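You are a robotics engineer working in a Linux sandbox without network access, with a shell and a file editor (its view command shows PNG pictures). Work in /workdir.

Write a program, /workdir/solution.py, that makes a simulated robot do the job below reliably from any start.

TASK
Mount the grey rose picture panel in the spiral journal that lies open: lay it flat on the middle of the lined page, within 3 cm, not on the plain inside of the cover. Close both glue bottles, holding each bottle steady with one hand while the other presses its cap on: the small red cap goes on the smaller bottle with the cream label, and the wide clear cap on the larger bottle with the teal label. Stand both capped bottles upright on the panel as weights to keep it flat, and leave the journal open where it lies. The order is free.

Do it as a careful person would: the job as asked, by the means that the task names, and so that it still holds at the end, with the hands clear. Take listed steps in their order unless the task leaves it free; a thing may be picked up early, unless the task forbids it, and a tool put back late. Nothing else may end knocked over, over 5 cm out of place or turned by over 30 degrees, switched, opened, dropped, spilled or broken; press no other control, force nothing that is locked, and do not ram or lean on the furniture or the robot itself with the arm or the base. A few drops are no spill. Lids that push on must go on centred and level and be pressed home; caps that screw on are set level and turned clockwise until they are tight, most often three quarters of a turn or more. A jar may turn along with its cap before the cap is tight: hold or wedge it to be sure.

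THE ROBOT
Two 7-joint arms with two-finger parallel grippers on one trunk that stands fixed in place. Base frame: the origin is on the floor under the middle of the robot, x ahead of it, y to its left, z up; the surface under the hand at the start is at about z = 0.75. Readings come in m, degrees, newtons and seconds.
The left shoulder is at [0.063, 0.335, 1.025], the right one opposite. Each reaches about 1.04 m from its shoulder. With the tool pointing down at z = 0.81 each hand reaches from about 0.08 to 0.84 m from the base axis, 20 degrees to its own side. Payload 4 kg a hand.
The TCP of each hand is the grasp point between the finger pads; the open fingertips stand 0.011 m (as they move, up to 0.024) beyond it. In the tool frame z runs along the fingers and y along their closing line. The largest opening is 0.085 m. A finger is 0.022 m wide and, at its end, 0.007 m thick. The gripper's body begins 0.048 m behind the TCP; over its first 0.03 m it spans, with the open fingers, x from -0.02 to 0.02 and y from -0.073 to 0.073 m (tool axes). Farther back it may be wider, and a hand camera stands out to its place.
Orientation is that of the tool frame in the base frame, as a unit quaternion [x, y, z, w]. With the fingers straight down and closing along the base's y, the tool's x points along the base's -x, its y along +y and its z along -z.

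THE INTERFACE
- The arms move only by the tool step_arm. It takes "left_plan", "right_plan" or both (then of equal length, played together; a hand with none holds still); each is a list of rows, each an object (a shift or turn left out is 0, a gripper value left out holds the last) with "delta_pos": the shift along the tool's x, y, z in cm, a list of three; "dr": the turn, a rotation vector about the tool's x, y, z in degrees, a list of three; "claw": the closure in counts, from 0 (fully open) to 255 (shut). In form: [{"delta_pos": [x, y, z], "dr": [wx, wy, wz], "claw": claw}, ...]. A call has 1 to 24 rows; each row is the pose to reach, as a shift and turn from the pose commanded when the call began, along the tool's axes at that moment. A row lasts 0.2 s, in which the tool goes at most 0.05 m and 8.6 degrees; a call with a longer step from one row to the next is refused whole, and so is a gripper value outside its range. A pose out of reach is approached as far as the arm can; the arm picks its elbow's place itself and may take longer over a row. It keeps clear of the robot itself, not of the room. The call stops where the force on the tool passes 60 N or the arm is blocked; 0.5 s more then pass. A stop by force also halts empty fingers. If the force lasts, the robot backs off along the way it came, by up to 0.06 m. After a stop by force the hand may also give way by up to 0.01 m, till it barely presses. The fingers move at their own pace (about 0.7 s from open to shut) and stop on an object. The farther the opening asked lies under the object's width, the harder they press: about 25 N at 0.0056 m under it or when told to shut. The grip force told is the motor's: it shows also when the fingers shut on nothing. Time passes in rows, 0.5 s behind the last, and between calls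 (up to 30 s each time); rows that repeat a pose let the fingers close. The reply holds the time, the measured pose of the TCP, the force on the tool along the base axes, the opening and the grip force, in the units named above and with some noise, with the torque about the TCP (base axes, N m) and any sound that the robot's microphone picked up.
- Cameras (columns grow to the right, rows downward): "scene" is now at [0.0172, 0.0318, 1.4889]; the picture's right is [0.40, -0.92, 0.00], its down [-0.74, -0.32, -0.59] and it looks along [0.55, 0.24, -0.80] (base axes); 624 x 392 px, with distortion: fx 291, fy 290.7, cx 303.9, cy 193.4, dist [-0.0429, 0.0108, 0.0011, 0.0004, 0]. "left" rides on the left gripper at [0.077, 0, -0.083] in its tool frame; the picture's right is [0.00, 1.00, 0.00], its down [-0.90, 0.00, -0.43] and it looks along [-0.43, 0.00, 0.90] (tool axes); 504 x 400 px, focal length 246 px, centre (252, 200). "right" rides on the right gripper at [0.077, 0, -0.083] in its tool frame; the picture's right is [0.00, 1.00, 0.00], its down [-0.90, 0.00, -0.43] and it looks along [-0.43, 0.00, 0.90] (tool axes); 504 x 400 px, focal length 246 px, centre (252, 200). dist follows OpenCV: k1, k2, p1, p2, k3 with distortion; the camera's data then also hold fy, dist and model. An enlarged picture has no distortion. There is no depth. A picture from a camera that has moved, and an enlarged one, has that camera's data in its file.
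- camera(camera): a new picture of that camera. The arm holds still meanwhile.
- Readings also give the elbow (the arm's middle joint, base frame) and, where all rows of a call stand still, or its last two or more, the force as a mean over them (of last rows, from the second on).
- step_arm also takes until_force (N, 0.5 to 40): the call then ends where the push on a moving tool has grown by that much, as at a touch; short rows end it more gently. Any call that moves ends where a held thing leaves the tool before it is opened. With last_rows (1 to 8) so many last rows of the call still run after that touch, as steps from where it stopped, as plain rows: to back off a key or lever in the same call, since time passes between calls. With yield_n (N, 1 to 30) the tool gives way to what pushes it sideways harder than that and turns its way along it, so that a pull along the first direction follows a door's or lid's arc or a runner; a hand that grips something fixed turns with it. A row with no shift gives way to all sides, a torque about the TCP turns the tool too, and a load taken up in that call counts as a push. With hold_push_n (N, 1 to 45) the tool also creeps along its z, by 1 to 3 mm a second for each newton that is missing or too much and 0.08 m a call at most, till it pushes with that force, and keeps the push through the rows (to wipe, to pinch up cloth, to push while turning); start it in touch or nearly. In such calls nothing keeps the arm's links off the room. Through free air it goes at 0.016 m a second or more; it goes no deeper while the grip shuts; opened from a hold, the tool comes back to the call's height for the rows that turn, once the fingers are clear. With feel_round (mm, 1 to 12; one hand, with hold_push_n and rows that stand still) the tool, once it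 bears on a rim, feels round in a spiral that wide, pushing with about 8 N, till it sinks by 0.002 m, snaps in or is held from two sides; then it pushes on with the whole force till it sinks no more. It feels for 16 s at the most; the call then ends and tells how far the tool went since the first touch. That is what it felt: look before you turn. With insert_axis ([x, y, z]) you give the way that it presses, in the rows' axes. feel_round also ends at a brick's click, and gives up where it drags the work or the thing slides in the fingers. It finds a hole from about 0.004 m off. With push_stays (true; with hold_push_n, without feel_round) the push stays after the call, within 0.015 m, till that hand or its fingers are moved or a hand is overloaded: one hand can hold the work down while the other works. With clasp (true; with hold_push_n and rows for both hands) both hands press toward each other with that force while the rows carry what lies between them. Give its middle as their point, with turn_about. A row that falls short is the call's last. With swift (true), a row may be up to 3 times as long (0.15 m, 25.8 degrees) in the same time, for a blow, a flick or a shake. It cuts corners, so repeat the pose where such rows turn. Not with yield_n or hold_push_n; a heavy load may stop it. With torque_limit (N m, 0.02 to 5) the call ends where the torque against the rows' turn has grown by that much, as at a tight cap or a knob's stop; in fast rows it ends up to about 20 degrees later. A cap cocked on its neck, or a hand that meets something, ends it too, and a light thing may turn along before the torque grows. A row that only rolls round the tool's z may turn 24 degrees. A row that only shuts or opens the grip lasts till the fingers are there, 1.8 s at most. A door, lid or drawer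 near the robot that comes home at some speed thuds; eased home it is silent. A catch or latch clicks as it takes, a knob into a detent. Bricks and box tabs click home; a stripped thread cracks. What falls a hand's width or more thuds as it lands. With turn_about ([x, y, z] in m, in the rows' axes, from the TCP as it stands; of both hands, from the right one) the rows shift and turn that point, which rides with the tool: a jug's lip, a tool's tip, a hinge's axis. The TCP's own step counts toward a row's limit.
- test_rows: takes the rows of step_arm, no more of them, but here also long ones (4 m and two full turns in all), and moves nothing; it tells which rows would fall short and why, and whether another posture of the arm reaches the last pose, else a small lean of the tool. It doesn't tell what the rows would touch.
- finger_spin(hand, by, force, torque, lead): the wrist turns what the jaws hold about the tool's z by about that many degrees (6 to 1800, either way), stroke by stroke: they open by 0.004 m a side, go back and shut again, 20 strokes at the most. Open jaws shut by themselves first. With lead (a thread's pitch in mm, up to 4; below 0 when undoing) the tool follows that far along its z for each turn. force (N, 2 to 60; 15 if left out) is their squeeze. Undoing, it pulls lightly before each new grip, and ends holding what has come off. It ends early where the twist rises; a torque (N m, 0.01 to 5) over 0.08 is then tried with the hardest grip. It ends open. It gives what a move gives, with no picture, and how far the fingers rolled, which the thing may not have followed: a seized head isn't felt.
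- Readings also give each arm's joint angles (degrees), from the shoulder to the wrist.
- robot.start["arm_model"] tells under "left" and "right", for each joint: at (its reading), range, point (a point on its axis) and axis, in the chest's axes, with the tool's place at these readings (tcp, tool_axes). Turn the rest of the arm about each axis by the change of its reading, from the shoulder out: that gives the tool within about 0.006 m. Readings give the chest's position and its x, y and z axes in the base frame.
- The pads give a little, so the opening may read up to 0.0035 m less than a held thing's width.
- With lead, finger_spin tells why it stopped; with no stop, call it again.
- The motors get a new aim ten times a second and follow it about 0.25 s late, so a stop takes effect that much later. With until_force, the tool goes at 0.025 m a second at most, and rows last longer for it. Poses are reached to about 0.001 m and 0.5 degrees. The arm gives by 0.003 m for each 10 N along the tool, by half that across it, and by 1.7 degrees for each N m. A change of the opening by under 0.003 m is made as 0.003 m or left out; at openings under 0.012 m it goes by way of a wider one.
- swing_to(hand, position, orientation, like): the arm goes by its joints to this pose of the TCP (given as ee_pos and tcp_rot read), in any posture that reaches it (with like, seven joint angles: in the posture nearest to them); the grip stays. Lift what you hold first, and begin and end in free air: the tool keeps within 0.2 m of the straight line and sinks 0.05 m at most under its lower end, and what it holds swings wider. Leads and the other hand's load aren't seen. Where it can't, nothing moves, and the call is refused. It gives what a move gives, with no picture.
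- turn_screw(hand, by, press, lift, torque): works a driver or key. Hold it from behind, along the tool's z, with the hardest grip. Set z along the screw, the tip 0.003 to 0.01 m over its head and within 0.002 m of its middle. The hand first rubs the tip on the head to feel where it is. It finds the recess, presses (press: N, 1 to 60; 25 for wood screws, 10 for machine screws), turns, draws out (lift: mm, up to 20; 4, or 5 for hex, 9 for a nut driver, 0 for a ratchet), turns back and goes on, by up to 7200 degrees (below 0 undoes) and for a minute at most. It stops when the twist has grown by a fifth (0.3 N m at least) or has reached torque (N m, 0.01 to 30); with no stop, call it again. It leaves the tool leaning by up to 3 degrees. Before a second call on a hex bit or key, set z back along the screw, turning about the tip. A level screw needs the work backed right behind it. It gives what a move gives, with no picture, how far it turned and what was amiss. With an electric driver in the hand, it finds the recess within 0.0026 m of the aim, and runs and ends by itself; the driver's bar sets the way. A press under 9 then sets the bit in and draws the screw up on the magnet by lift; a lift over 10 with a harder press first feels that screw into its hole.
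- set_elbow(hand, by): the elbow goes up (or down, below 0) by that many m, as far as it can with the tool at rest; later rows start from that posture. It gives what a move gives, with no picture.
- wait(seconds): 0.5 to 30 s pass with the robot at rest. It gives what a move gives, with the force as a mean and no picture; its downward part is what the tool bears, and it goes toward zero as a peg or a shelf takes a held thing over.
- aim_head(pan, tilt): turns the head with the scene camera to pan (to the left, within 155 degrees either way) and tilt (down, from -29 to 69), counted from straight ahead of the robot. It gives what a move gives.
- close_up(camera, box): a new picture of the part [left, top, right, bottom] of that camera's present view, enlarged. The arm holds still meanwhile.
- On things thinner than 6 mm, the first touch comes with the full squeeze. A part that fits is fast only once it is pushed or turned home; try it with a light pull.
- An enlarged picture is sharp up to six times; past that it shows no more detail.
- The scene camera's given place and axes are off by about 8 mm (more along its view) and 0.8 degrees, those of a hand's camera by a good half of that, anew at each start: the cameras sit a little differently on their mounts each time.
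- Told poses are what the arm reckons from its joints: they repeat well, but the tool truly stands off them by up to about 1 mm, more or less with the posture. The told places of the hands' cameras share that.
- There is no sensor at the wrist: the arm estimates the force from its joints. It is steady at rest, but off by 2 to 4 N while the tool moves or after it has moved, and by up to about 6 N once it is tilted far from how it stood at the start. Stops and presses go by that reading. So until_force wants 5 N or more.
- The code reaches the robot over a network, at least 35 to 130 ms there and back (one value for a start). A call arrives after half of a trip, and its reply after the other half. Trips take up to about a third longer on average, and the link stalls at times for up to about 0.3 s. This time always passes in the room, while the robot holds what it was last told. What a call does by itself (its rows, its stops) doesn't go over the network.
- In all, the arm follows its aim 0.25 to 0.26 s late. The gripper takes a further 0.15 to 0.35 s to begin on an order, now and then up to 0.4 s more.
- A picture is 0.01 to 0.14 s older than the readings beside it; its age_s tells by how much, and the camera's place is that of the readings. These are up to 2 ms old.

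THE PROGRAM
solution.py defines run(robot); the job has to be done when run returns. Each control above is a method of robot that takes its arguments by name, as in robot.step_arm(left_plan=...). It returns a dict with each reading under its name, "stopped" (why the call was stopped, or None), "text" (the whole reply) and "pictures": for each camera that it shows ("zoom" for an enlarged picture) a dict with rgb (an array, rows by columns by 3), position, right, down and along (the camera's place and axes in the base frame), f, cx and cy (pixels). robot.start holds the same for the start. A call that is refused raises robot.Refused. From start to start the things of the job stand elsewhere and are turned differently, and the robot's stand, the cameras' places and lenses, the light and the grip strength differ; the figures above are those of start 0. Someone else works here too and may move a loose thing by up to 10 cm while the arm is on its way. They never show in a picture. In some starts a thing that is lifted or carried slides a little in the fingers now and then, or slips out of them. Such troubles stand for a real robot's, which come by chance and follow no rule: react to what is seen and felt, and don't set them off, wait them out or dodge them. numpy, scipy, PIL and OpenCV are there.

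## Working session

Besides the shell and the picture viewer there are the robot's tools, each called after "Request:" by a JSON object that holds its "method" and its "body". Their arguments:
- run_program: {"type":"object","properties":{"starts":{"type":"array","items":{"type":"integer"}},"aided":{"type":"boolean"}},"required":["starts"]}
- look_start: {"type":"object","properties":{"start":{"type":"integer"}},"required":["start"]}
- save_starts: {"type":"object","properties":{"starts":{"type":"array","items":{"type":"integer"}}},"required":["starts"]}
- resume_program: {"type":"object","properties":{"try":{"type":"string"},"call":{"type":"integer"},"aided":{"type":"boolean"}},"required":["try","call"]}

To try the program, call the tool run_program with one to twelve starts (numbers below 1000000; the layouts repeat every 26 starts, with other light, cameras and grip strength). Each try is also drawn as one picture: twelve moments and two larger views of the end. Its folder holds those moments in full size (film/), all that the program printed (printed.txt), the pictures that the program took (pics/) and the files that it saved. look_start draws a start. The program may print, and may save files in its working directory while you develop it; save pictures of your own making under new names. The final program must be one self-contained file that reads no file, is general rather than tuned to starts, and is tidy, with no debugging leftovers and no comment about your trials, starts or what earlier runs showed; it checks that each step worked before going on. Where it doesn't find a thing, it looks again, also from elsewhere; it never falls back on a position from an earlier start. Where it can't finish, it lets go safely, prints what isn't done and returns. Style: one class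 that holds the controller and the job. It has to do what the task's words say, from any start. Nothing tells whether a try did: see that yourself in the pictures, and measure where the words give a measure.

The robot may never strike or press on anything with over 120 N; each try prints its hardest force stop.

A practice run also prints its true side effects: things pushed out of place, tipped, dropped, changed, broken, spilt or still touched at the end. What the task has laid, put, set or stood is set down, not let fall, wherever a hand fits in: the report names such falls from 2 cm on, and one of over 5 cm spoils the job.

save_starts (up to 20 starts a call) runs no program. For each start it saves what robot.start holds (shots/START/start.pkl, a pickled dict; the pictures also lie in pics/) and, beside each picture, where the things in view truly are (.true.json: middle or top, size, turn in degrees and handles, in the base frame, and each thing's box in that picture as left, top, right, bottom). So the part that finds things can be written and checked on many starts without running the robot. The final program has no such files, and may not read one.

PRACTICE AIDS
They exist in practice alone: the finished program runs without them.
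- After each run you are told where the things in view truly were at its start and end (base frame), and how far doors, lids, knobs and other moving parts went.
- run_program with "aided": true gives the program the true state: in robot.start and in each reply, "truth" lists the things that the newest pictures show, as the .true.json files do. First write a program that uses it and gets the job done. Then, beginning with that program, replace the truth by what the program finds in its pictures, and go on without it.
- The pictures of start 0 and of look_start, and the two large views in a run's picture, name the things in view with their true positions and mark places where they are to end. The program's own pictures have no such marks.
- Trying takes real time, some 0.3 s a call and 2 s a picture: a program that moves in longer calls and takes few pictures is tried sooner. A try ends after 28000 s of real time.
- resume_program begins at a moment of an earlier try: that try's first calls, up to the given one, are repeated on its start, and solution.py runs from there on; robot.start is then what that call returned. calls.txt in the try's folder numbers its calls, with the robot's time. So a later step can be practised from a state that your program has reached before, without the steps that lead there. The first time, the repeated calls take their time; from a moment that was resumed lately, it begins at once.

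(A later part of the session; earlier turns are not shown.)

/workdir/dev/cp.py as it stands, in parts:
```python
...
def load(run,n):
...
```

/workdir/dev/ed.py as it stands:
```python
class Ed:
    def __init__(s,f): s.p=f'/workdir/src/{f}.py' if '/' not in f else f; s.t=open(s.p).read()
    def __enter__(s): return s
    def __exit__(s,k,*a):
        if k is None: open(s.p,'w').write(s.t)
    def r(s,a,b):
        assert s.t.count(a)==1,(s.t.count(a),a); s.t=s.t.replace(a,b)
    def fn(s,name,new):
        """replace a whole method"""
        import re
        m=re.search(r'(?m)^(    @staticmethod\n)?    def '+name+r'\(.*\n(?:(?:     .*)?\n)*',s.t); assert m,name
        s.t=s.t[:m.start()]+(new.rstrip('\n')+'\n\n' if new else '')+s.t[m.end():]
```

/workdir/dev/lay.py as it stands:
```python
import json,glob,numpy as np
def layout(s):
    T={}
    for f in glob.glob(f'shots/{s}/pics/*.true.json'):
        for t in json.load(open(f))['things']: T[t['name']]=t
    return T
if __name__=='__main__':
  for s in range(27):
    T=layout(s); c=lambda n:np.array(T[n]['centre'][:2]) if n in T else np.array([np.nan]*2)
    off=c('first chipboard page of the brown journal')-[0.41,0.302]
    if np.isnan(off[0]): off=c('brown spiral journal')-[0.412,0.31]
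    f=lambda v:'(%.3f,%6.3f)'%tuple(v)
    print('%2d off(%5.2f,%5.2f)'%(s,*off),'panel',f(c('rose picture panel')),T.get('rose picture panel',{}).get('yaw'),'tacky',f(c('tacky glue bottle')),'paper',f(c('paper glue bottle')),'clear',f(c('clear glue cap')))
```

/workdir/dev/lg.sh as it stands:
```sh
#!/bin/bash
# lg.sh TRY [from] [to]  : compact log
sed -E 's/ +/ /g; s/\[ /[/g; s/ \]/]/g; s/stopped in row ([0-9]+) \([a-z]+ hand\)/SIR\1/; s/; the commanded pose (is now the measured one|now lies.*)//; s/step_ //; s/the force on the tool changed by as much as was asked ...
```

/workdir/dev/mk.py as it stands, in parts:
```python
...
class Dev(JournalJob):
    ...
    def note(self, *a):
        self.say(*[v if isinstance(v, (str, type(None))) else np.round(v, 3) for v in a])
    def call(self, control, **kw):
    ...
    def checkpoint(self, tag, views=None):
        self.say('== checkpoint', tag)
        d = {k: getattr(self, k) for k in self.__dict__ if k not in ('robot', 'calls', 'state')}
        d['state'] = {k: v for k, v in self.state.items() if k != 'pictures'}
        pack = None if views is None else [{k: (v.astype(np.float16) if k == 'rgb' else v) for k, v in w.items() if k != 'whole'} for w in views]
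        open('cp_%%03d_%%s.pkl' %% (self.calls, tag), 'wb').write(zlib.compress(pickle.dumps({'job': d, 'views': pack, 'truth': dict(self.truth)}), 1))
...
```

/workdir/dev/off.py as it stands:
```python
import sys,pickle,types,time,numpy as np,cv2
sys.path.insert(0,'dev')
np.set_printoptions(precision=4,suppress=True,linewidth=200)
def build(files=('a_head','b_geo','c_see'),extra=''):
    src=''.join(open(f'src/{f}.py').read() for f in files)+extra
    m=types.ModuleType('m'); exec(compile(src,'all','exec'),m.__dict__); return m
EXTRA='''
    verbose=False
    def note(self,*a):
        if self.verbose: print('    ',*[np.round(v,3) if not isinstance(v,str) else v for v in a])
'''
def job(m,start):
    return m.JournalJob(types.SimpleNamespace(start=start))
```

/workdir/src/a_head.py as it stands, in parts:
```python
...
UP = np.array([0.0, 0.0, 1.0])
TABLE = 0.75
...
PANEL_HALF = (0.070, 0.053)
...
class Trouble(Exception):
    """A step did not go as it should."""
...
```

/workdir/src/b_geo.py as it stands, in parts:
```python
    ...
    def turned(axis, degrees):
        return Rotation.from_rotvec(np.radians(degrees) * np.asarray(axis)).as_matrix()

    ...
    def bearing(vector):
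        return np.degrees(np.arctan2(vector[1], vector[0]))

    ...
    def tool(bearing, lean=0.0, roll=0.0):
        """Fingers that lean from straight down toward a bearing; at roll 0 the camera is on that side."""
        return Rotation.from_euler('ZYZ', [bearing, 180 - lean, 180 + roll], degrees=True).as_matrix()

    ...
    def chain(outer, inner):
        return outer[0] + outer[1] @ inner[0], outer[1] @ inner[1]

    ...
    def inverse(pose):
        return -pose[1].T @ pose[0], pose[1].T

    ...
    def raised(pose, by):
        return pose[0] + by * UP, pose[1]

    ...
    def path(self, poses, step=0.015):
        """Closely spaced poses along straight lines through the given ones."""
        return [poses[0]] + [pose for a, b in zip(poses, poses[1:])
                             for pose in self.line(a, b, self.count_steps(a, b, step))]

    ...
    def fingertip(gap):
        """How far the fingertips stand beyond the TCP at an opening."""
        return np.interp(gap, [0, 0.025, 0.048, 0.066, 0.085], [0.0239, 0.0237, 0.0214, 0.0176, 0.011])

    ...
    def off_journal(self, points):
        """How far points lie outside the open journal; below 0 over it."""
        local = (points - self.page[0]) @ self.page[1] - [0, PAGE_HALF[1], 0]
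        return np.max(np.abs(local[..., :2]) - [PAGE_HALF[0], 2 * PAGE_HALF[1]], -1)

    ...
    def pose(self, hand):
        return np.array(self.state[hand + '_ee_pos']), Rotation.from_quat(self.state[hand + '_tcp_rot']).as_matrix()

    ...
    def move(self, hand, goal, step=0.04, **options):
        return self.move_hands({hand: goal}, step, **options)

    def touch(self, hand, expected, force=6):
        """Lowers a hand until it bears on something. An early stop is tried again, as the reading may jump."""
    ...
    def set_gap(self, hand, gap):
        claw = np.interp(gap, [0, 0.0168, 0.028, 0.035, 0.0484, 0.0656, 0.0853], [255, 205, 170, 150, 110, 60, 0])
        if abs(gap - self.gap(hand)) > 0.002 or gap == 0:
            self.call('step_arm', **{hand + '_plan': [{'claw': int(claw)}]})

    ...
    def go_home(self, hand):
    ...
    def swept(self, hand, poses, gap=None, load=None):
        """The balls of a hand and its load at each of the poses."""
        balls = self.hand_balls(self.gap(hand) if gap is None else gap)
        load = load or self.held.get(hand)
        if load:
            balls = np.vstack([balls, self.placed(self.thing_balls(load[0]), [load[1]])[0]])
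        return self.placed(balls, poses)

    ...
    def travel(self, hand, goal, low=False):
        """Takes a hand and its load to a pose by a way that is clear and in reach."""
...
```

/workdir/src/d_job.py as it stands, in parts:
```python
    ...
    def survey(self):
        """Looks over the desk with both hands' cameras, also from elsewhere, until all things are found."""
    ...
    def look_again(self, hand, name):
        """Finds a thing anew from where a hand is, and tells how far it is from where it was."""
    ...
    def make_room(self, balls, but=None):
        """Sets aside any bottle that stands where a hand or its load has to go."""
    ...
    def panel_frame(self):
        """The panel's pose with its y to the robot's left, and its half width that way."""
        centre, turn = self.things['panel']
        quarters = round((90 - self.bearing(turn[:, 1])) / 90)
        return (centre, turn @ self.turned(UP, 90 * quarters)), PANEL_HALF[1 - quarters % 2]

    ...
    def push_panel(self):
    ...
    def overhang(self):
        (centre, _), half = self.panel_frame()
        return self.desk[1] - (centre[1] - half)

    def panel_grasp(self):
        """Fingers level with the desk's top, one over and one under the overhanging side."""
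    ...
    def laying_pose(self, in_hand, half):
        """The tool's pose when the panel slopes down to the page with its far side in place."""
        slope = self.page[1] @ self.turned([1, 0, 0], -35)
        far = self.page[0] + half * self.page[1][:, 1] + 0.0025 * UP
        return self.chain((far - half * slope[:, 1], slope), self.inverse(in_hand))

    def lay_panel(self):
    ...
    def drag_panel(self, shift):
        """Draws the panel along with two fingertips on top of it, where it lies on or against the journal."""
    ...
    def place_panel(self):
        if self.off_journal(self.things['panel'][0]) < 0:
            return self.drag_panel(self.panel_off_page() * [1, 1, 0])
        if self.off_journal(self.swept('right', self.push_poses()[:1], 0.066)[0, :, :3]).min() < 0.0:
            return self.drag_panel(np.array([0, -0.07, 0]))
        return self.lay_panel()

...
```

```bash
cd /workdir; python3 dev/lay.py; python3 - <<'E'
import pickle
d=pickle.load(open('shots/0/start.pkl','rb'))
for h in ('left','right'):
    print(h,[j['range'] for j in d['arm_model'][h]['joints']] if 'joints' in d['arm_model'][h] else d['arm_model'][h])
E
cat dev/mock.py
```

```text
 0 off( 0.00, 0.00) panel (0.479,-0.063) -90.0 tacky (0.653, 0.118) paper (0.842, 0.072) clear (0.520, 0.150)
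 1 off( 0.00,-0.05) panel (0.413,-0.356) -90.0 tacky (0.786,-0.007) paper (0.471,-0.006) clear (0.520, 0.100)
 2 off( 0.00,-0.05) panel (0.351,-0.224) -90.0 tacky (0.550,-0.050) paper (0.836, 0.084) clear (0.520, 0.100)
 3 off(-0.05, 0.00) panel (0.282,-0.124) -90.0 tacky (0.482,-0.054) paper (0.439, 0.070) clear (0.470, 0.150)
 4 off( 0.00,-0.05) panel (0.498,-0.148) -90.0 tacky (0.604, 0.110) paper (0.433, 0.026) clear (0.520, 0.100)
 5 off( 0.05, 0.00) panel (0.416,-0.017) -90.0 tacky (0.788, 0.086) paper (0.571,-0.055) clear (0.570, 0.150)
 6 off( 0.00, 0.00) panel (0.449,-0.083) -90.0 tacky (0.809, 0.139) paper (0.790,-0.012) clear (0.520, 0.150)
 7 off( 0.05, 0.00) panel (0.527,-0.078) -90.0 tacky (0.751, 0.160) paper (0.906, 0.086) clear (0.570, 0.150)
 8 off( 0.00,-0.05) panel (0.365, 0.004) -90.0 tacky (0.654,-0.045) paper (0.545,-0.227) clear (0.520, 0.100)
 9 off( 0.00,-0.10) panel (0.360,-0.246) -90.0 tacky (0.578,-0.018) paper (0.435,-0.002) clear (0.520, 0.050)
10 off(-0.05,-0.10) panel (0.443,-0.105) -90.0 tacky (0.797, 0.030) paper (0.626,-0.040) clear (0.470, 0.050)
11 off(-0.05,-0.05) panel (0.313,-0.351) -90.0 tacky (0.767, 0.071) paper (0.387,-0.024) clear (0.470, 0.100)
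12 off(-0.05,-0.05) panel (0.313,-0.145) -90.0 tacky (0.790, 0.098) paper (0.736,-0.040) clear (0.470, 0.100)
13 off( 0.05,-0.05) panel (0.500,-0.322) -90.0 tacky (0.741,-0.002) paper (0.698, 0.073) clear (0.570, 0.100)
14 off( 0.00,-0.05) panel (0.425,-0.152) -90.0 tacky (0.749, 0.109) paper (0.571, 0.061) clear (0.520, 0.100)
15 off( 0.00,-0.05) panel (0.374, 0.007) -90.0 tacky (0.855,-0.038) paper (0.653, 0.037) clear (0.520, 0.100)
16 off( 0.00,-0.05) panel (0.471,-0.060) -90.0 tacky (0.713, 0.072) paper (0.651,-0.206) clear (0.520, 0.100)
17 off( 0.00,-0.05) panel (0.418,-0.208) -90.0 tacky (0.745, 0.013) paper (0.430, 0.033) clear (0.520, 0.100)
18 off( 0.00,-0.10) panel (0.343,-0.364) -90.0 tacky (0.715, 0.028) paper (0.680,-0.038) clear (0.520, 0.050)
19 off( 0.00,-0.05) panel (0.338,-0.080) -90.0 tacky (0.533,-0.038) paper (0.546,-0.124) clear (0.520, 0.100)
20 off( 0.00,-0.05) panel (0.477,-0.134) -90.0 tacky (0.791,-0.022) paper (0.731, 0.076) clear (0.520, 0.100)
21 off(-0.05, 0.00) panel (0.314,-0.029) -90.0 tacky (0.531, 0.056) paper (0.741, 0.104) clear (0.470, 0.150)
22 off(-0.05,-0.05) panel (0.361,-0.312) -90.0 tacky (0.756, 0.007) paper (0.583, 0.075) clear (0.470, 0.100)
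23 off( 0.00,-0.05) panel (0.380,-0.183) -90.0 tacky (0.713, 0.069) paper (0.724,-0.043) clear (0.520, 0.100)
24 off( 0.00, 0.00) panel (0.364,-0.196) -90.0 tacky (0.810, 0.091) paper (0.591, 0.111) clear (0.520, 0.150)
25 off(-0.05,-0.05) panel (0.294,-0.157) -90.0 tacky (0.717,-0.057) paper (0.644,-0.049) clear (0.470, 0.100)
26 off( 0.00, 0.00) panel (0.479,-0.063) -90.0 tacky (0.653, 0.118) paper (0.842, 0.072) clear (0.520, 0.150)
left {'at': [30.07, 26.4, 52.64, 84.8, -21.12, 79.24, -156.39], 'range': [[-175.0, 175.0], [-126.0, 126.0], [-175.0, 175.0], [2.0, 145.0], [-175.0, 175.0], [-117.0, 117.0], [-175.0, 175.0]], 'point': [[0.06, 0.33, -0.1284], [0.0627, 0.3346, 0.0], [0.1469, 0.2933, 0.1884], [0.2298, 0.2408, 0.3746], [0.4194, 0.3172, 0.3333], [0.5148, 0.3587, 0.3134], [0.5147, 0.3584, 0.1459]], 'axis': [[0.0, 0.0, -1.0], [0.5011, 0.8654, 0.0], [0.3848, -0.2229, 0.8957], [-0.312, 0.8819, 0.3535], [0.8999, 0.3936, -0.1876], [-0.4008, 0.9162, -0.0004], [-0.0007, -0.0008, -1.0]], 'slides': [False, False, False, False, False, False, False], 'tcp': [0.5146, 0.3583, 0.0039], 'tool_axes': [[-1.0, -0.0003, 0.0007], [-0.0003, 1.0, -0.0008], [-0.0007, -0.0008, -1.0]]}
right {'at': [3.35, 21.62, -37.37, 80.86, 13.01, 81.77, 139.36], 'range': [[-175.0, 175.0], [-126.0, 126.0], [-175.0, 175.0], [2.0, 145.0], [-175.0, 175.0], [-117.0, 117.0], [-175.0, 175.0]], 'point': [[0.06, -0.33, -0.1284], [0.0603, -0.3354, 0.0], [0.1381, -0.3372, 0.1956], [0.2116, -0.3278, 0.3926], [0.3644, -0.1887, 0.3645], [0.4439, -0.1203, 0.3495], [0.4439, -0.1199, 0.1821]], 'axis': [[0.0, 0.0, 1.0], [-0.0584, 0.9983, 0.0], [-0.3679, -0.0215, -0.9296], [-0.6097, 0.7604, 0.2237], [-0.7516, -0.6442, 0.1415], [-0.6507, 0.7594, 0.0009], [-0.0007, -0.0018, 1.0]], 'slides': [False, False, False, False, False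, False, False], 'tcp': [0.444, -0.1197, 0.04], 'tool_axes': [[-1.0, 0.0009, -0.0007], [0.0009, 1.0, 0.0018], [0.0007, 0.0018, -1.0]]}
import sys; sys.path.insert(0,'dev')
from off import *
from lay import layout
import traceback
from scipy.spatial.transform import Rotation as Rot
m=build(('a_head','b_geo','c_see','d_job')); JJ=m.JournalJob; UP=m.UP
class Refused(Exception): pass
class Mock(JJ):
    verbose=False
    def __init__(s,n,seed=None):
        st=pickle.load(open(f'shots/{n}/start.pkl','rb')); st.pop('pictures')
        JJ.__init__(s,types.SimpleNamespace(start=st,Refused=Refused)); s.state=dict(st); s.notes=[]; s.t=0; s.high=0
        T=layout(n); c=lambda k,z:np.r_[T[k]['centre'][:2],z]
        off=c('clear glue cap',0)-[0.52,0.15,0]; s.off=off; I=np.eye(3)
        ax=s.turned(UP,-77)@[np.cos(0.1),0,-np.sin(0.1)]
        s.W={'panel':(c('rose picture panel',0.751),I),'tacky bottle':(c('tacky glue bottle',0.75),I),'paper bottle':(c('paper glue bottle',0.75),I),'clear cap':(c('clear glue cap',0.75),I),'red cap':(off+[0.811,0.241,0.759],s.along(ax))}
        if seed is not None:
            rng=np.random.default_rng(seed); k=list(s.W)[rng.integers(5)]
            for _ in range(100):
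                p=s.W[k][0]+s.turned(UP,rng.uniform(0,360))[:,0]*rng.uniform(0.04,0.1); r=p-off; mg=0.07 if k=='panel' else 0.025
                if r[0]>0.26+mg and r[0]<0.88 and r[1]>-0.38+mg and not(r[0]<0.54+mg and r[1]>0.2-mg) and all(np.linalg.norm((p-q[0])[:2])>(0.11 if 'panel' in (k,o) else 0.06) for o,q in s.W.items() if o!=k):
                    s.W[k]=(p,s.W[k][1]); s.notes.append('moved %s %s'%(k,np.round(p[:2],2))); break
        s.things=dict(s.W)
    def note(s,*a):
        if s.verbose: print('    ',*[np.round(v,3) if not isinstance(v,str) else v for v in a])
        if a[0] in('park','station'): s.notes.append(' '.join(str(np.round(v,2)) if not isinstance(v,str) else v for v in a))
        if a[0]=='way' and a[1] in s.held and s.held[a[1]][0] in ('panel',*m.CAP_OF) and a[2]>3: s.notes.append('HIGH '+s.held[a[1]][0])
    def checkpoint(s,*a): pass
    def debug_trouble(s): s.notes.append('TROUBLE '+traceback.format_exc().split('\n')[-2][-60:]); (s.verbose and traceback.print_exc()); raise KeyboardInterrupt
    def prepare(s):
        for h in m.SIDE: s.setp(h,s.lookout(h,m.HOME)); s.state[h+'_joint angles']=m.POSTURES['down']
    def setp(s,h,p): s.state[h+'_ee_pos']=p[0]; s.state[h+'_tcp_rot']=Rot.from_matrix(p[1]).as_quat()
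    def call(s,c,**kw):
        s.state['stopped']=None; s.state['text']='snap'; s.snapped=True
        if c=='swing_to': s.t+=8; s.state[kw['hand']+'_joint angles']=kw['like']; s.setp(kw['hand'],(np.array(kw['position']),Rot.from_quat(kw['orientation']).as_matrix()))
        if c=='step_arm':
            for h in m.SIDE:
                if h+'_plan' in kw:
                    r=kw[h+'_plan'][-1]; s.t+=0.2*len(kw[h+'_plan'])+0.6; d=np.array(r.get('delta_pos',[0,0,0]))/100
                    if 'until_force' in kw: d=d*(1-0.012/max(np.linalg.norm(d),0.012)); s.state['stopped']='as was asked'
                    s.setp(h,s.chain(s.pose(h),(d,Rot.from_rotvec(r.get('dr',[0,0,0]),degrees=True).as_matrix())))
                    if 'claw' in r: s.state[h+'_finger_gap']=float(np.interp(r['claw'],[0,60,110,150,170,205,255],[0.0853,0.0656,0.0484,0.035,0.028,0.0168,0.04 if h=='right' and s.pose(h)[0][2]>0.78 else 0.013]))
        return s.state
    def raise_elbow(s,h): pass
    def shift_cap(s,c):
        g=s.shifting_grasp(c)[0]; d=s.lying_grasp(c,g[1])[1] if g else 0; JJ.shift_cap(s,c); s.notes.append('shift d%.1f %s %.0f'%(d*1000,np.round(s.things[c][0][:2],2),s.bearing(s.things[c][1][:,2])))
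    def look(s,*a): return None
    def check_red_cap(s): pass
    def lost(s,h): return False
    def look_again(s,h,n): return 0
    def lay_panel(s):
        JJ.lay_panel(s); s.things['panel']=s.raised(s.page,0.001)
    def survey(s):
        for h in m.SIDE: s.go_home(h)
        o=s.off; s.page=(o+[0.41,0.302,m.PAGE],s.turned(UP,-12)); s.desk=o[:2]+[0.28,-0.38]; s.lamp=o+[0.98,0.165,0.76]
        P=s.area(0.004,0.75); r=P-o; x,y=r[...,0],r[...,1]; box=lambda a,b,c,d:(x>a)&(x<b)&(y>c)&(y<d)
        occ=box(0.57,1,0.21,1)|box(0.57,0.62,-0.36,0.005)|box(0.68,0.72,-0.11,-0.06)|box(0.775,0.93,-0.26,-0.05)|(np.hypot(x-0.98,y-0.165)<0.085)|box(0.28,0.54,0.21,0.55)
        for k,p in s.things.items(): occ|=np.hypot(*(P-p[0])[...,:2].transpose(2,0,1))<(0.08 if k=='panel' else 0.03)
        occ[0]=occ[:,0]=True; s.bare=cv2.distanceTransform((~occ).astype(np.uint8),cv2.DIST_L2,5)*0.004
if __name__=='__main__':
    Mock.verbose=len(sys.argv)>3; import io,contextlib
    for n in eval(sys.argv[1]):
      for seed in eval(sys.argv[2]):
        J=Mock(n,None if seed is None else 100*n+seed); t0=time.time()
        try:
            with contextlib.redirect_stdout(sys.stdout if Mock.verbose else io.StringIO()): J.run()
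        except KeyboardInterrupt: pass
        if seed is None or J.undone() or any(k in ' '.join(J.notes) for k in('HIGH','SWING')): print(n,seed,'OK' if not J.undone() else 'FAIL','t%.0f cpu%.1f'%(J.t,time.time()-t0),'; '.join(J.notes))
```

```bash
cd /workdir; cp -r src src_019; cat > /tmp/e1.py <<'E'
import sys; sys.path.insert(0,'dev')
from ed import Ed
with Ed('d_job') as e:
    e.fn('panel_frame','''    def panel_frame(self):
        """The panel's pose, level and with its x away from the robot."""
        centre, turn = self.things['panel']
        return centre, self.turned(UP, (self.bearing(turn[:, 0]) + 90) % 180 - 90)
''')
    e.fn('push_poses','''    def drag_poses(self, goal):
        """Where two fingertips come down on the panel, and where they are once it lies at a goal."""
        frame = self.panel_frame()
        facing = -90 if self.bearing(frame[1][:, 0]) > -20 else 90
        press = np.array([0, 0.02, self.fingertip(0.066)]), self.tool(facing)
        return self.chain(frame, press), self.chain(goal, press)
''')
    e.fn('push_panel','''    def drag_panel(self, hand, goal):
        """Draws the panel along under two fingertips."""
        for _ in range(3):
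            first, last = self.drag_poses(goal)
            load = ('panel', self.chain(self.inverse(first), self.panel_frame()))
            self.make_room(self.swept(hand, self.path([first, last]), 0.066, load))
            if self.pose(hand)[1][2, 2] > -0.5:
                self.go_home(hand)
            self.set_gap(hand, 0.066)
            self.travel(hand, self.raised(first, 0.17))
            if self.look_again(hand, 'panel') < 0.015:
                break
        first, last = self.drag_poses(goal)
        by_journal = self.off_journal(first[0]) < PANEL_HALF[0] + 0.02
        height = 0.024 if by_journal else 0.012
        self.travel(hand, self.raised(first, height))
        self.touch(hand, height, 5)
        self.call('step_arm', **{hand + '_plan': [{}] * 3}, hold_push_n=8)
        self.move(hand, (np.r_[last[0][:2], self.pose(hand)[0][2]], last[1]), 0.006 if by_journal else 0.015,
                  hold_push_n=8)
        self.things['panel'] = goal
        self.move(hand, self.raised(self.pose(hand), 0.02), 0.01)
        self.move(hand, self.raised(self.pose(hand), 0.17))
        self.look_again(hand, 'panel')
''') 
    # drop the older drag
    i=e.t.rindex('    def drag_panel(self, shift):'); j=e.t.index('    def place_panel(self):'); e.t=e.t[:i]+e.t[j:]
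    e.fn('overhang','''    def edge_place(self):
        """The panel's pose with a long side over the desk's right edge."""
        x = np.clip(0.41, self.desk[0] + 0.1, self.desk[0] + 0.18)
        return np.array([x, self.desk[1] + PANEL_HALF[1] - 0.037, TABLE + 0.001]), np.eye(3)

    def overhangs(self):
        offset, turn = self.chain(self.inverse(self.edge_place()), self.panel_frame())
        self.note('overhang', 1000 * offset, self.bearing(turn[:, 0]))
        return abs(offset[0]) < 0.03 and offset[1] < 0.011 and abs(self.bearing(turn[:, 0])) < 12
''')
    e.r('''        (centre, turn), half = self.panel_frame()
        pinch = np.r_[(centre - (half - 0.02) * turn[:, 1])[:2], TABLE + 0.0005]''','''        centre, turn = self.panel_frame()
        pinch = np.r_[(centre - (PANEL_HALF[1] - 0.02) * turn[:, 1])[:2], TABLE + 0.0005]''')
    e.r('def laying_pose(self, in_hand, half):','def laying_pose(self, in_hand):')
    e.r('''        far = self.page[0] + half * self.page[1][:, 1] + 0.0025 * UP
        return self.chain((far - half * slope[:, 1], slope), self.inverse(in_hand))''','''        far = self.page[0] + PANEL_HALF[1] * self.page[1][:, 1] + 0.0025 * UP
        return self.chain((far - PANEL_HALF[1] * slope[:, 1], slope), self.inverse(in_hand))''')
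    e.r('''        for _ in range(3):
            if 0.026 < self.overhang() and abs(self.bearing(self.panel_frame()[0][1][:, 0])) < 12:
                break
            self.push_panel()
            self.note('overhang', self.overhang())
        else:
            raise Trouble('the panel did not come to overhang the edge')
        self.checkpoint('pushed')
        grasp, (frame, half) = self.panel_grasp(), self.panel_frame()
        self.things['panel'] = frame
''','''        for _ in range(3):
            if not self.overhangs():
                self.drag_panel(hand, self.edge_place())
        if not self.overhangs():
            raise Trouble('the panel did not come to overhang the edge')
        self.checkpoint('pushed')
        grasp, self.things['panel'] = self.panel_grasp(), self.panel_frame()
''')
    e.r('self.laying_pose(self.held[hand][1], half)','self.laying_pose(self.held[hand][1])')
    e.r('(half - 0.013) * toward','(PANEL_HALF[1] - 0.013) * toward')
    e.fn('place_panel','''    def place_panel(self):
        if self.off_journal(self.things['panel'][0]) < 0:
            self.drag_panel('left', self.raised(self.page, 0.001))
        else:
            self.lay_panel()
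''')
E
python3 /tmp/e1.py; python3 dev/mk.py stop 019_start10 016 "job.survey(); job.lay_panel(); job.survey(); raise Stop"
```

```text
resume at call 16
1431 lines
```

Request:
{"method": "resume_program", "body": {"try": "019_start10", "call": 16, "aided": true}}

```text
start 10: the program ran to its end; ended at 157 s after 84 calls; force stops 0; side effects: none; picture: runs/020_start10/film.png
truly, at the start (base frame, m): rose picture panel middle [0.443, -0.105, 0.751], turned -90.0 degrees; first chipboard page of the brown journal middle [0.36, 0.202, 0.765], turned to -0.0 degrees (shut 0.0, open 180.0); paper glue bottle middle [0.626, -0.04, 0.806], turned -53.0 degrees; tacky glue bottle middle [0.797, 0.03, 0.815], turned 16.0 degrees; bone folder middle [0.545, -0.183, 0.752], turned 82.0 degrees; pencil middle [0.525, -0.37, 0.754], turned -87.0 degrees; second chipboard page of the brown journal middle [0.36, 0.202, 0.762], turned to -0.0 degrees (shut 0.0, open 180.0); fourth chipboard page of the brown journal middle [0.36, 0.202, 0.758], turned to -0.0 degrees (shut 0.0, open 180.0); brown spiral journal middle [0.362, 0.21, 0.761], turned -102.0 degrees; ivory paper rosebud middle [0.656, 0.224, 0.757], turned -12.0 degrees; clear glue cap middle [0.47, 0.05, 0.767], turned -90.0 degrees; eraser middle [0.65, -0.185, 0.756], turned -70.0 degrees; small pale pink paper rose middle [0.666, 0.199, 0.759], turned 89.0 degrees; brown journal cover middle [0.392, 0.351, 0.751], turned to 180.0 degrees (shut 0.0, open 180.0); small pale pink paper rose middle [0.678, 0.228, 0.759], turned -120.0 degrees; small pale pink paper rose middle [0.697, 0.238, 0.764], turned 119.0 degrees
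truly, at the end (base frame, m): rose picture panel middle [0.358, 0.202, 0.766], turned -102.0 degrees; first chipboard page of the brown journal middle [0.36, 0.202, 0.765], turned to -0.0 degrees (shut 0.0, open 180.0); paper glue bottle middle [0.626, -0.04, 0.806], turned -53.0 degrees; tacky glue bottle middle [0.797, 0.03, 0.815], turned 16.0 degrees; pencil middle [0.525, -0.37, 0.754], turned -87.0 degrees; brown journal cover middle [0.392, 0.351, 0.751], turned to 180.0 degrees (shut 0.0, open 180.0); second chipboard page of the brown journal middle [0.36, 0.202, 0.762], turned to -0.0 degrees (shut 0.0, open 180.0); card sheet middle [0.659, 0.461, 0.752], its own corners [[0.517, 0.568, 0.752], [0.522, 0.348, 0.752], [0.802, 0.354, 0.752], [0.797, 0.574, 0.752]], 100% lying open; third chipboard page of the brown journal middle [0.361, 0.202, 0.76], turned to -0.0 degrees (shut 0.0, open 180.0); fourth chipboard page of the brown journal middle [0.36, 0.202, 0.758], turned to -0.0 degrees (shut 0.0, open 180.0); fifth chipboard page of the brown journal middle [0.36, 0.202, 0.756], turned to -0.0 degrees (shut 0.0, open 180.0); brown spiral journal middle [0.362, 0.21, 0.761], turned -102.0 degrees; bone folder middle [0.545, -0.183, 0.752], turned 82.0 degrees; ivory paper rosebud middle [0.656, 0.224, 0.757], turned -12.0 degrees; small pale pink paper rose middle [0.678, 0.228, 0.759], turned -120.0 degrees; small pale pink paper rose middle [0.697, 0.238, 0.764], turned 119.0 degrees
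truly, parts that move: first chipboard page of the brown journal turns from 0 (shut) to 180 (open) degrees: -0 at the start, -0 to -0 on the way, -0 at the end; second chipboard page of the brown journal turns from 0 (shut) to 180 (open) degrees: -0 at the start, -0 to -0 on the way, -0 at the end; fourth chipboard page of the brown journal turns from 0 (shut) to 180 (open) degrees: -0 at the start, -0 to -0 on the way, -0 at the end; brown journal cover turns from 0 (shut) to 180 (open) degrees: 180 at the start, 180 to 180 on the way, 180 at the end; glue gun trigger slides from 0 (shut) to 12 (open) mm: -0 at the start, -0 to -0 on the way, -0 at the end; lamp shade turns from -35 (shut) to 20 (open) degrees: 0 at the start, 0 to 0 on the way, 0 at the end; third chipboard page of the brown journal turns from 0 (shut) to 180 (open) degrees: -0 at the start, -0 to -0 on the way, -0 at the end; fifth chipboard page of the brown journal turns from 0 (shut) to 180 (open) degrees: -0 at the start, -0 to -0 on the way, -0 at the end
stopped for debugging
calls 100 time 157.5
```

```bash
cd /workdir; dev/lg.sh 020_start10 28 80 200
```

```text
[28 t60] right [0.461 -0.4 1.079] q [-15 13 -6 85 2 81 9] F [0.0, -0.2, 0.7] gap 0.0665 
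[29 t60] way right 3
[30 t63] right [0.447 -0.086 0.949] q [30 26 -3 92 1 62 -124] F [0.8, -1.0, -0.3] gap 0.066 
[31 t64] right [0.446 -0.087 0.939] q [30 26 -3 94 1 60 -123] F [0.1, -1.1, -0.1] gap 0.066 
[32 t64] panel [0.447 -0.105 0.751] 0.731 1.0
[33 t64] way right 2
[34 t65] right [0.447 -0.083 0.78] q [31 41 -2 103 3 36 -125] F [1.5, -0.8, -0.1] gap 0.0665 
[35 t67] right [0.447 -0.084 0.768] q [31 42 -2 104 2 34 -124] F [0.9, -0.5, 2.2] gap 0.0665 SIR5: touch
[36 t68] right [0.447 -0.084 0.768] q [31 42 -2 104 2 34 -124] F [-0.2, -1.3, 7.3] gap 0.0667 
[37 t73] right [0.415 -0.379 0.768] q [-11 35 -4 123 6 22 -88] F [1.6, 2.6, 8.0] gap 0.0667 
[38 t75] right [0.409 -0.44 0.768] q [-22 36 -5 122 8 23 -80] F [1.3, 1.6, 7.1] gap 0.0665 
[39 t76] right [0.409 -0.441 0.787] q [-22 33 -6 121 7 26 -79] F [0.8, 1.1, 0.1] gap 0.0655 
[40 t77] right [0.409 -0.44 0.958] q [-23 14 -7 108 2 58 -75] F [0.0, 0.1, 0.6] gap 0.0655 
[41 t77] panel [0.429 -0.381 0.751] 0.813 1.0
[41 t77] overhang [19.508 79.576 0.] -1.284
[42 t77] way right 3
[43 t79] right [0.43 -0.36 0.947] q [-14 16 -12 108 4 56 -91] F [1.4, -0.1, -0.6] gap 0.0655 
[44 t80] right [0.43 -0.359 0.939] q [-14 16 -12 109 4 55 -91] F [0.0, -0.5, -0.5] gap 0.0655 
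[45 t80] panel [0.43 -0.382 0.751] 0.758 1.0
[46 t80] way right 2
[47 t81] right [0.429 -0.36 0.781] q [-10 34 -6 120 8 26 -94] F [1.0, -0.8, 1.2] gap 0.066 
[48 t83] right [0.43 -0.361 0.769] q [-9 36 -6 120 8 24 -94] F [1.0, -0.1, 2.0] gap 0.066 SIR5: touch
[49 t84] right [0.43 -0.361 0.768] q [-9 36 -6 120 8 24 -94] F [0.6, -0.2, 7.2] gap 0.0665 
[50 t86] right [0.41 -0.438 0.768] q [-23 36 -7 122 10 23 -82] F [1.5, 2.6, 8.3] gap 0.0665 
[51 t87] right [0.409 -0.439 0.785] q [-23 33 -7 121 9 26 -82] F [0.4, 0.3, -0.3] gap 0.0655 
[52 t88] right [0.409 -0.44 0.956] q [-28 14 -13 108 4 58 -77] F [1.1, -1.0, 0.9] gap 0.0655 
[53 t88] panel [0.417 -0.447 0.751] 0.837 1.0
[53 t88] overhang [7.128 13.551 0.] -1.303
[54 t88] way right 2
[55 t89] right [0.417 -0.426 0.938] q [-25 16 -13 109 4 55 -80] F [0.8, -0.4, 0.1] gap 0.0655 
[56 t89] panel [0.418 -0.445 0.751] 0.772 1.0
[57 t89] way right 2
[58 t91] right [0.419 -0.426 0.781] q [-21 34 -7 120 8 26 -84] F [1.7, -1.1, 0.4] gap 0.0655 
[59 t92] right [0.419 -0.425 0.769] q [-20 36 -7 120 9 24 -84] F [0.9, 0.3, 1.5] gap 0.066 SIR5: touch
[60 t94] right [0.419 -0.425 0.768] q [-20 36 -6 120 9 24 -85] F [-0.1, 0.5, 7.7] gap 0.0665 
[61 t95] right [0.411 -0.439 0.768] q [-22 36 -7 122 10 23 -82] F [2.4, 2.7, 7.2] gap 0.0665 
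[62 t96] right [0.41 -0.44 0.785] q [-23 33 -7 121 9 26 -81] F [1.2, 0.3, 0.2] gap 0.0655 
[63 t97] right [0.409 -0.44 0.955] q [-26 14 -10 109 3 57 -75] F [0.0, -0.1, 0.1] gap 0.0655 
[64 t97] panel [0.411 -0.459 0.751] 0.814 1.0
[64 t97] overhang [2.161 1.326 0.] -0.196
[64 t97] == checkpoint pushed
[65 t97] way right 2
[66 t100] right [0.461 -0.4 1.08] q [-31 15 -28 84 7 82 3] F [0.3, -0.6, 0.0] gap 0.0655 
[67 t102] right [0.461 -0.4 1.08] q [-31 15 -28 84 7 82 3] F [0.3, -0.6, -0.1] gap 0.0851 
[68 t103] right [0.461 -0.4 1.08] q [-31 15 -28 84 7 82 3] F [0.2, -0.6, -0.1] gap 0.0288 
[69 t103] way right 3
[70 t105] right [0.379 -0.591 0.965] q [-74 42 -21 82 -21 88 43] F [2.1, 0.4, 2.4] gap 0.0288 
[71 t106] right [0.38 -0.59 0.861] q [-73 50 -19 87 -20 75 48] F [2.2, 0.3, 3.6] gap 0.0288 
[72 t108] right [0.389 -0.562 0.751] q [-78 93 -25 60 -26 102 56] F [4.2, 0.6, 3.0] gap 0.0288 
[73 t110] right [0.404 -0.513 0.751] q [-77 92 -26 70 -27 93 59] F [4.4, -0.4, 3.0] gap 0.0288 
[74 t111] right [0.404 -0.513 0.751] q [-77 92 -26 70 -27 93 59] F [4.8, -0.5, 3.6] gap 0.0012 
[74 t111] grip panel 1.2 [-9.841 -0.357 54.64]
[75 t112] right [0.405 -0.514 0.78] q [-77 88 -27 73 -28 93 57] F [5.1, 0.2, 1.3] gap 0.0012 H[-3 -2 -1]/0 
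[76 t114] right [0.404 -0.514 0.858] q [-82 52 -29 106 -33 58 62] F [3.0, 1.2, 2.0] gap 0.0012 H[-4 0 1]/35 
[77 t114] way right 3
[78 t118] right [0.375 -0.173 0.858] q [-43 53 -41 119 -30 44 59] F [3.2, 0.2, 0.4] gap 0.0012 H[-2 -3 1]/35 
[79 t122] right [0.345 0.167 0.859] q [17 89 -87 130 -32 -89 10] F [3.1, 0.7, 1.6] gap 0.0012 H[-4 -1 1]/35 
[80 t124] elbow [0.443 -0.208 1.15] [19.1 73.5 -71.8 130.6 -32. -77.2 -8.7]
```

```bash
cd /workdir; cat > /tmp/code.py <<'E'
job.survey()
h='right'; job.set_gap(h,0.066)
def T():
    job.call('camera',camera='scene'); return np.array(job.truth['rose picture panel']['centre'])
for step,force,d in ((0.015,8,-0.15),(0.04,8,0.15),(0.015,5,-0.15),(0.04,5,0.15),(0.006,8,-0.15),(0.03,12,0.15),(0.03,3,-0.15)):
    c=job.things['panel'][0]
    first=(c+[0,-0.02*np.sign(d),job.fingertip(0.066)],job.tool(-90))
    job.travel(h,job.raised(first,0.012)); job.touch(h,0.012,5)
    job.call('step_arm',right_plan=[{}]*3,hold_push_n=force)
    a=T(); p0=job.pose(h)[0]; t0=job.state['time']
    job.move(h,(p0+[0,d,0],first[1]),step,hold_push_n=force)
    p1=job.pose(h)[0]; t1=job.state['time']; F=job.state['right_ft_force']
    job.move(h,job.raised(job.pose(h),0.1)); b=T()
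    print(step,force,'hand',p1-p0,'panel',b-a,'dt',t1-t0,F,job.truth['rose picture panel'].get('yaw'))
    job.things['panel']=(b,np.eye(3))
raise Stop
E
cat > dev/mkc.sh <<'E'
#!/bin/bash
# mkc.sh MODE TRY NNN codefile
python3 /workdir/dev/mk.py $1 $2 $3 "exec($(python3 -c "import sys;print(repr(open(sys.argv[1]).read()))" $4), dict(globals(), job=job))"
E
chmod +x dev/mkc.sh; dev/mkc.sh stop 019_start10 016 /tmp/code.py
```

```text
resume at call 16
1431 lines
```

Request:
{"method": "resume_program", "body": {"try": "019_start10", "call": 16, "aided": true}}

```text
start 10: the program ran to its end; ended at 116 s after 71 calls; force stops 0; side effects: none; picture: runs/021_start10/film.png
truly, at the start (base frame, m): rose picture panel middle [0.443, -0.105, 0.751], turned -90.0 degrees; first chipboard page of the brown journal middle [0.36, 0.202, 0.765], turned to -0.0 degrees (shut 0.0, open 180.0); paper glue bottle middle [0.626, -0.04, 0.806], turned -53.0 degrees; tacky glue bottle middle [0.797, 0.03, 0.815], turned 16.0 degrees; bone folder middle [0.545, -0.183, 0.752], turned 82.0 degrees; pencil middle [0.525, -0.37, 0.754], turned -87.0 degrees; second chipboard page of the brown journal middle [0.36, 0.202, 0.762], turned to -0.0 degrees (shut 0.0, open 180.0); fourth chipboard page of the brown journal middle [0.36, 0.202, 0.758], turned to -0.0 degrees (shut 0.0, open 180.0); brown spiral journal middle [0.362, 0.21, 0.761], turned -102.0 degrees; ivory paper rosebud middle [0.656, 0.224, 0.757], turned -12.0 degrees; clear glue cap middle [0.47, 0.05, 0.767], turned -90.0 degrees; eraser middle [0.65, -0.185, 0.756], turned -70.0 degrees; small pale pink paper rose middle [0.666, 0.199, 0.759], turned 89.0 degrees; brown journal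 cover middle [0.392, 0.351, 0.751], turned to 180.0 degrees (shut 0.0, open 180.0); small pale pink paper rose middle [0.678, 0.228, 0.759], turned -120.0 degrees; small pale pink paper rose middle [0.697, 0.238, 0.764], turned 119.0 degrees
truly, at the end (base frame, m): rose picture panel middle [0.452, -0.255, 0.751], turned -88.0 degrees; first chipboard page of the brown journal middle [0.36, 0.202, 0.765], turned to -0.0 degrees (shut 0.0, open 180.0); paper glue bottle middle [0.626, -0.04, 0.806], turned -53.0 degrees; tacky glue bottle middle [0.797, 0.03, 0.815], turned 16.0 degrees; bone folder middle [0.545, -0.183, 0.752], turned 82.0 degrees; pencil middle [0.527, -0.391, 0.754], turned -88.0 degrees; eraser middle [0.65, -0.185, 0.756], turned -70.0 degrees; brown journal cover middle [0.392, 0.351, 0.751], turned to 180.0 degrees (shut 0.0, open 180.0); clear glue cap middle [0.47, 0.05, 0.767], turned -90.0 degrees; hot glue gun middle [0.804, -0.266, 0.77], turned 90.0 degrees; glue gun trigger middle [0.799, -0.262, 0.77], slid to -0.0 (shut 0.0, open 0.012); glazed drip tile middle [0.8, -0.25, 0.753], turned -90.0 degrees; second chipboard page of the brown journal middle [0.36, 0.202, 0.762], turned to -0.0 degrees (shut 0.0, open 180.0); card sheet middle [0.659, 0.461, 0.752], its own corners [[0.517, 0.568, 0.752], [0.522, 0.348, 0.752], [0.802, 0.354, 0.752], [0.797, 0.574, 0.752]], 100% lying open; third chipboard page of the brown journal middle [0.361, 0.202, 0.76], turned to -0.0 degrees (shut 0.0, open 180.0); fourth chipboard page of the brown journal middle [0.36, 0.202, 0.758], turned to -0.0 degrees (shut 0.0, open 180.0)
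truly, parts that move: first chipboard page of the brown journal turns from 0 (shut) to 180 (open) degrees: -0 at the start, -0 to -0 on the way, -0 at the end; second chipboard page of the brown journal turns from 0 (shut) to 180 (open) degrees: -0 at the start, -0 to -0 on the way, -0 at the end; fourth chipboard page of the brown journal turns from 0 (shut) to 180 (open) degrees: -0 at the start, -0 to -0 on the way, -0 at the end; brown journal cover turns from 0 (shut) to 180 (open) degrees: 180 at the start, 180 to 180 on the way, 180 at the end; third chipboard page of the brown journal turns from 0 (shut) to 180 (open) degrees: -0 at the start, -0 to -0 on the way, -0 at the end; fifth chipboard page of the brown journal turns from 0 (shut) to 180 (open) degrees: -0 at the start, -0 to -0 on the way, -0 at the end; sixth chipboard page of the brown journal turns from 0 (shut) to 180 (open) degrees: -0 at the start, -0 to -0 on the way, -0 at the end; lamp shade turns from -35 (shut) to 20 (open) degrees: 0 at the start, 0 to 0 on the way, 0 at the end
0.015 8 hand [ 0.001 -0.148 -0.002] panel [-0.001 -0.124  0.   ] dt 2.8000000000000043 [0.7, 3.2, 8.1] -91.0
0.04 8 hand [-0.001  0.15   0.   ] panel [0.    0.114 0.   ] dt 1.3999999999999915 [-0.4, -3.3, 7.0] -91.0
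0.015 5 hand [ 0.   -0.15 -0.  ] panel [ 0.002 -0.111  0.   ] dt 2.5999999999999943 [0.5, 2.9, 7.4] -92.0
0.04 5 hand [-0.001  0.15  -0.   ] panel [0.    0.095 0.   ] dt 1.5 [0.6, -2.2, 5.7] -91.0
0.006 8 hand [-0.001 -0.15   0.001] panel [ 0.003 -0.135  0.   ] dt 6.299999999999997 [1.3, 2.4, 6.7] -92.0
0.03 12 hand [0.001 0.149 0.   ] panel [0.003 0.121 0.   ] dt 2.3999999999999915 [-0.7, -2.2, 13.0] -91.0
0.03 3 hand [-0.    -0.151  0.   ] panel [ 0.001 -0.11   0.   ] dt 2.299999999999997 [-0.4, 0.1, 3.9] -88.0
stopped for debugging
calls 87 time 115.9
```

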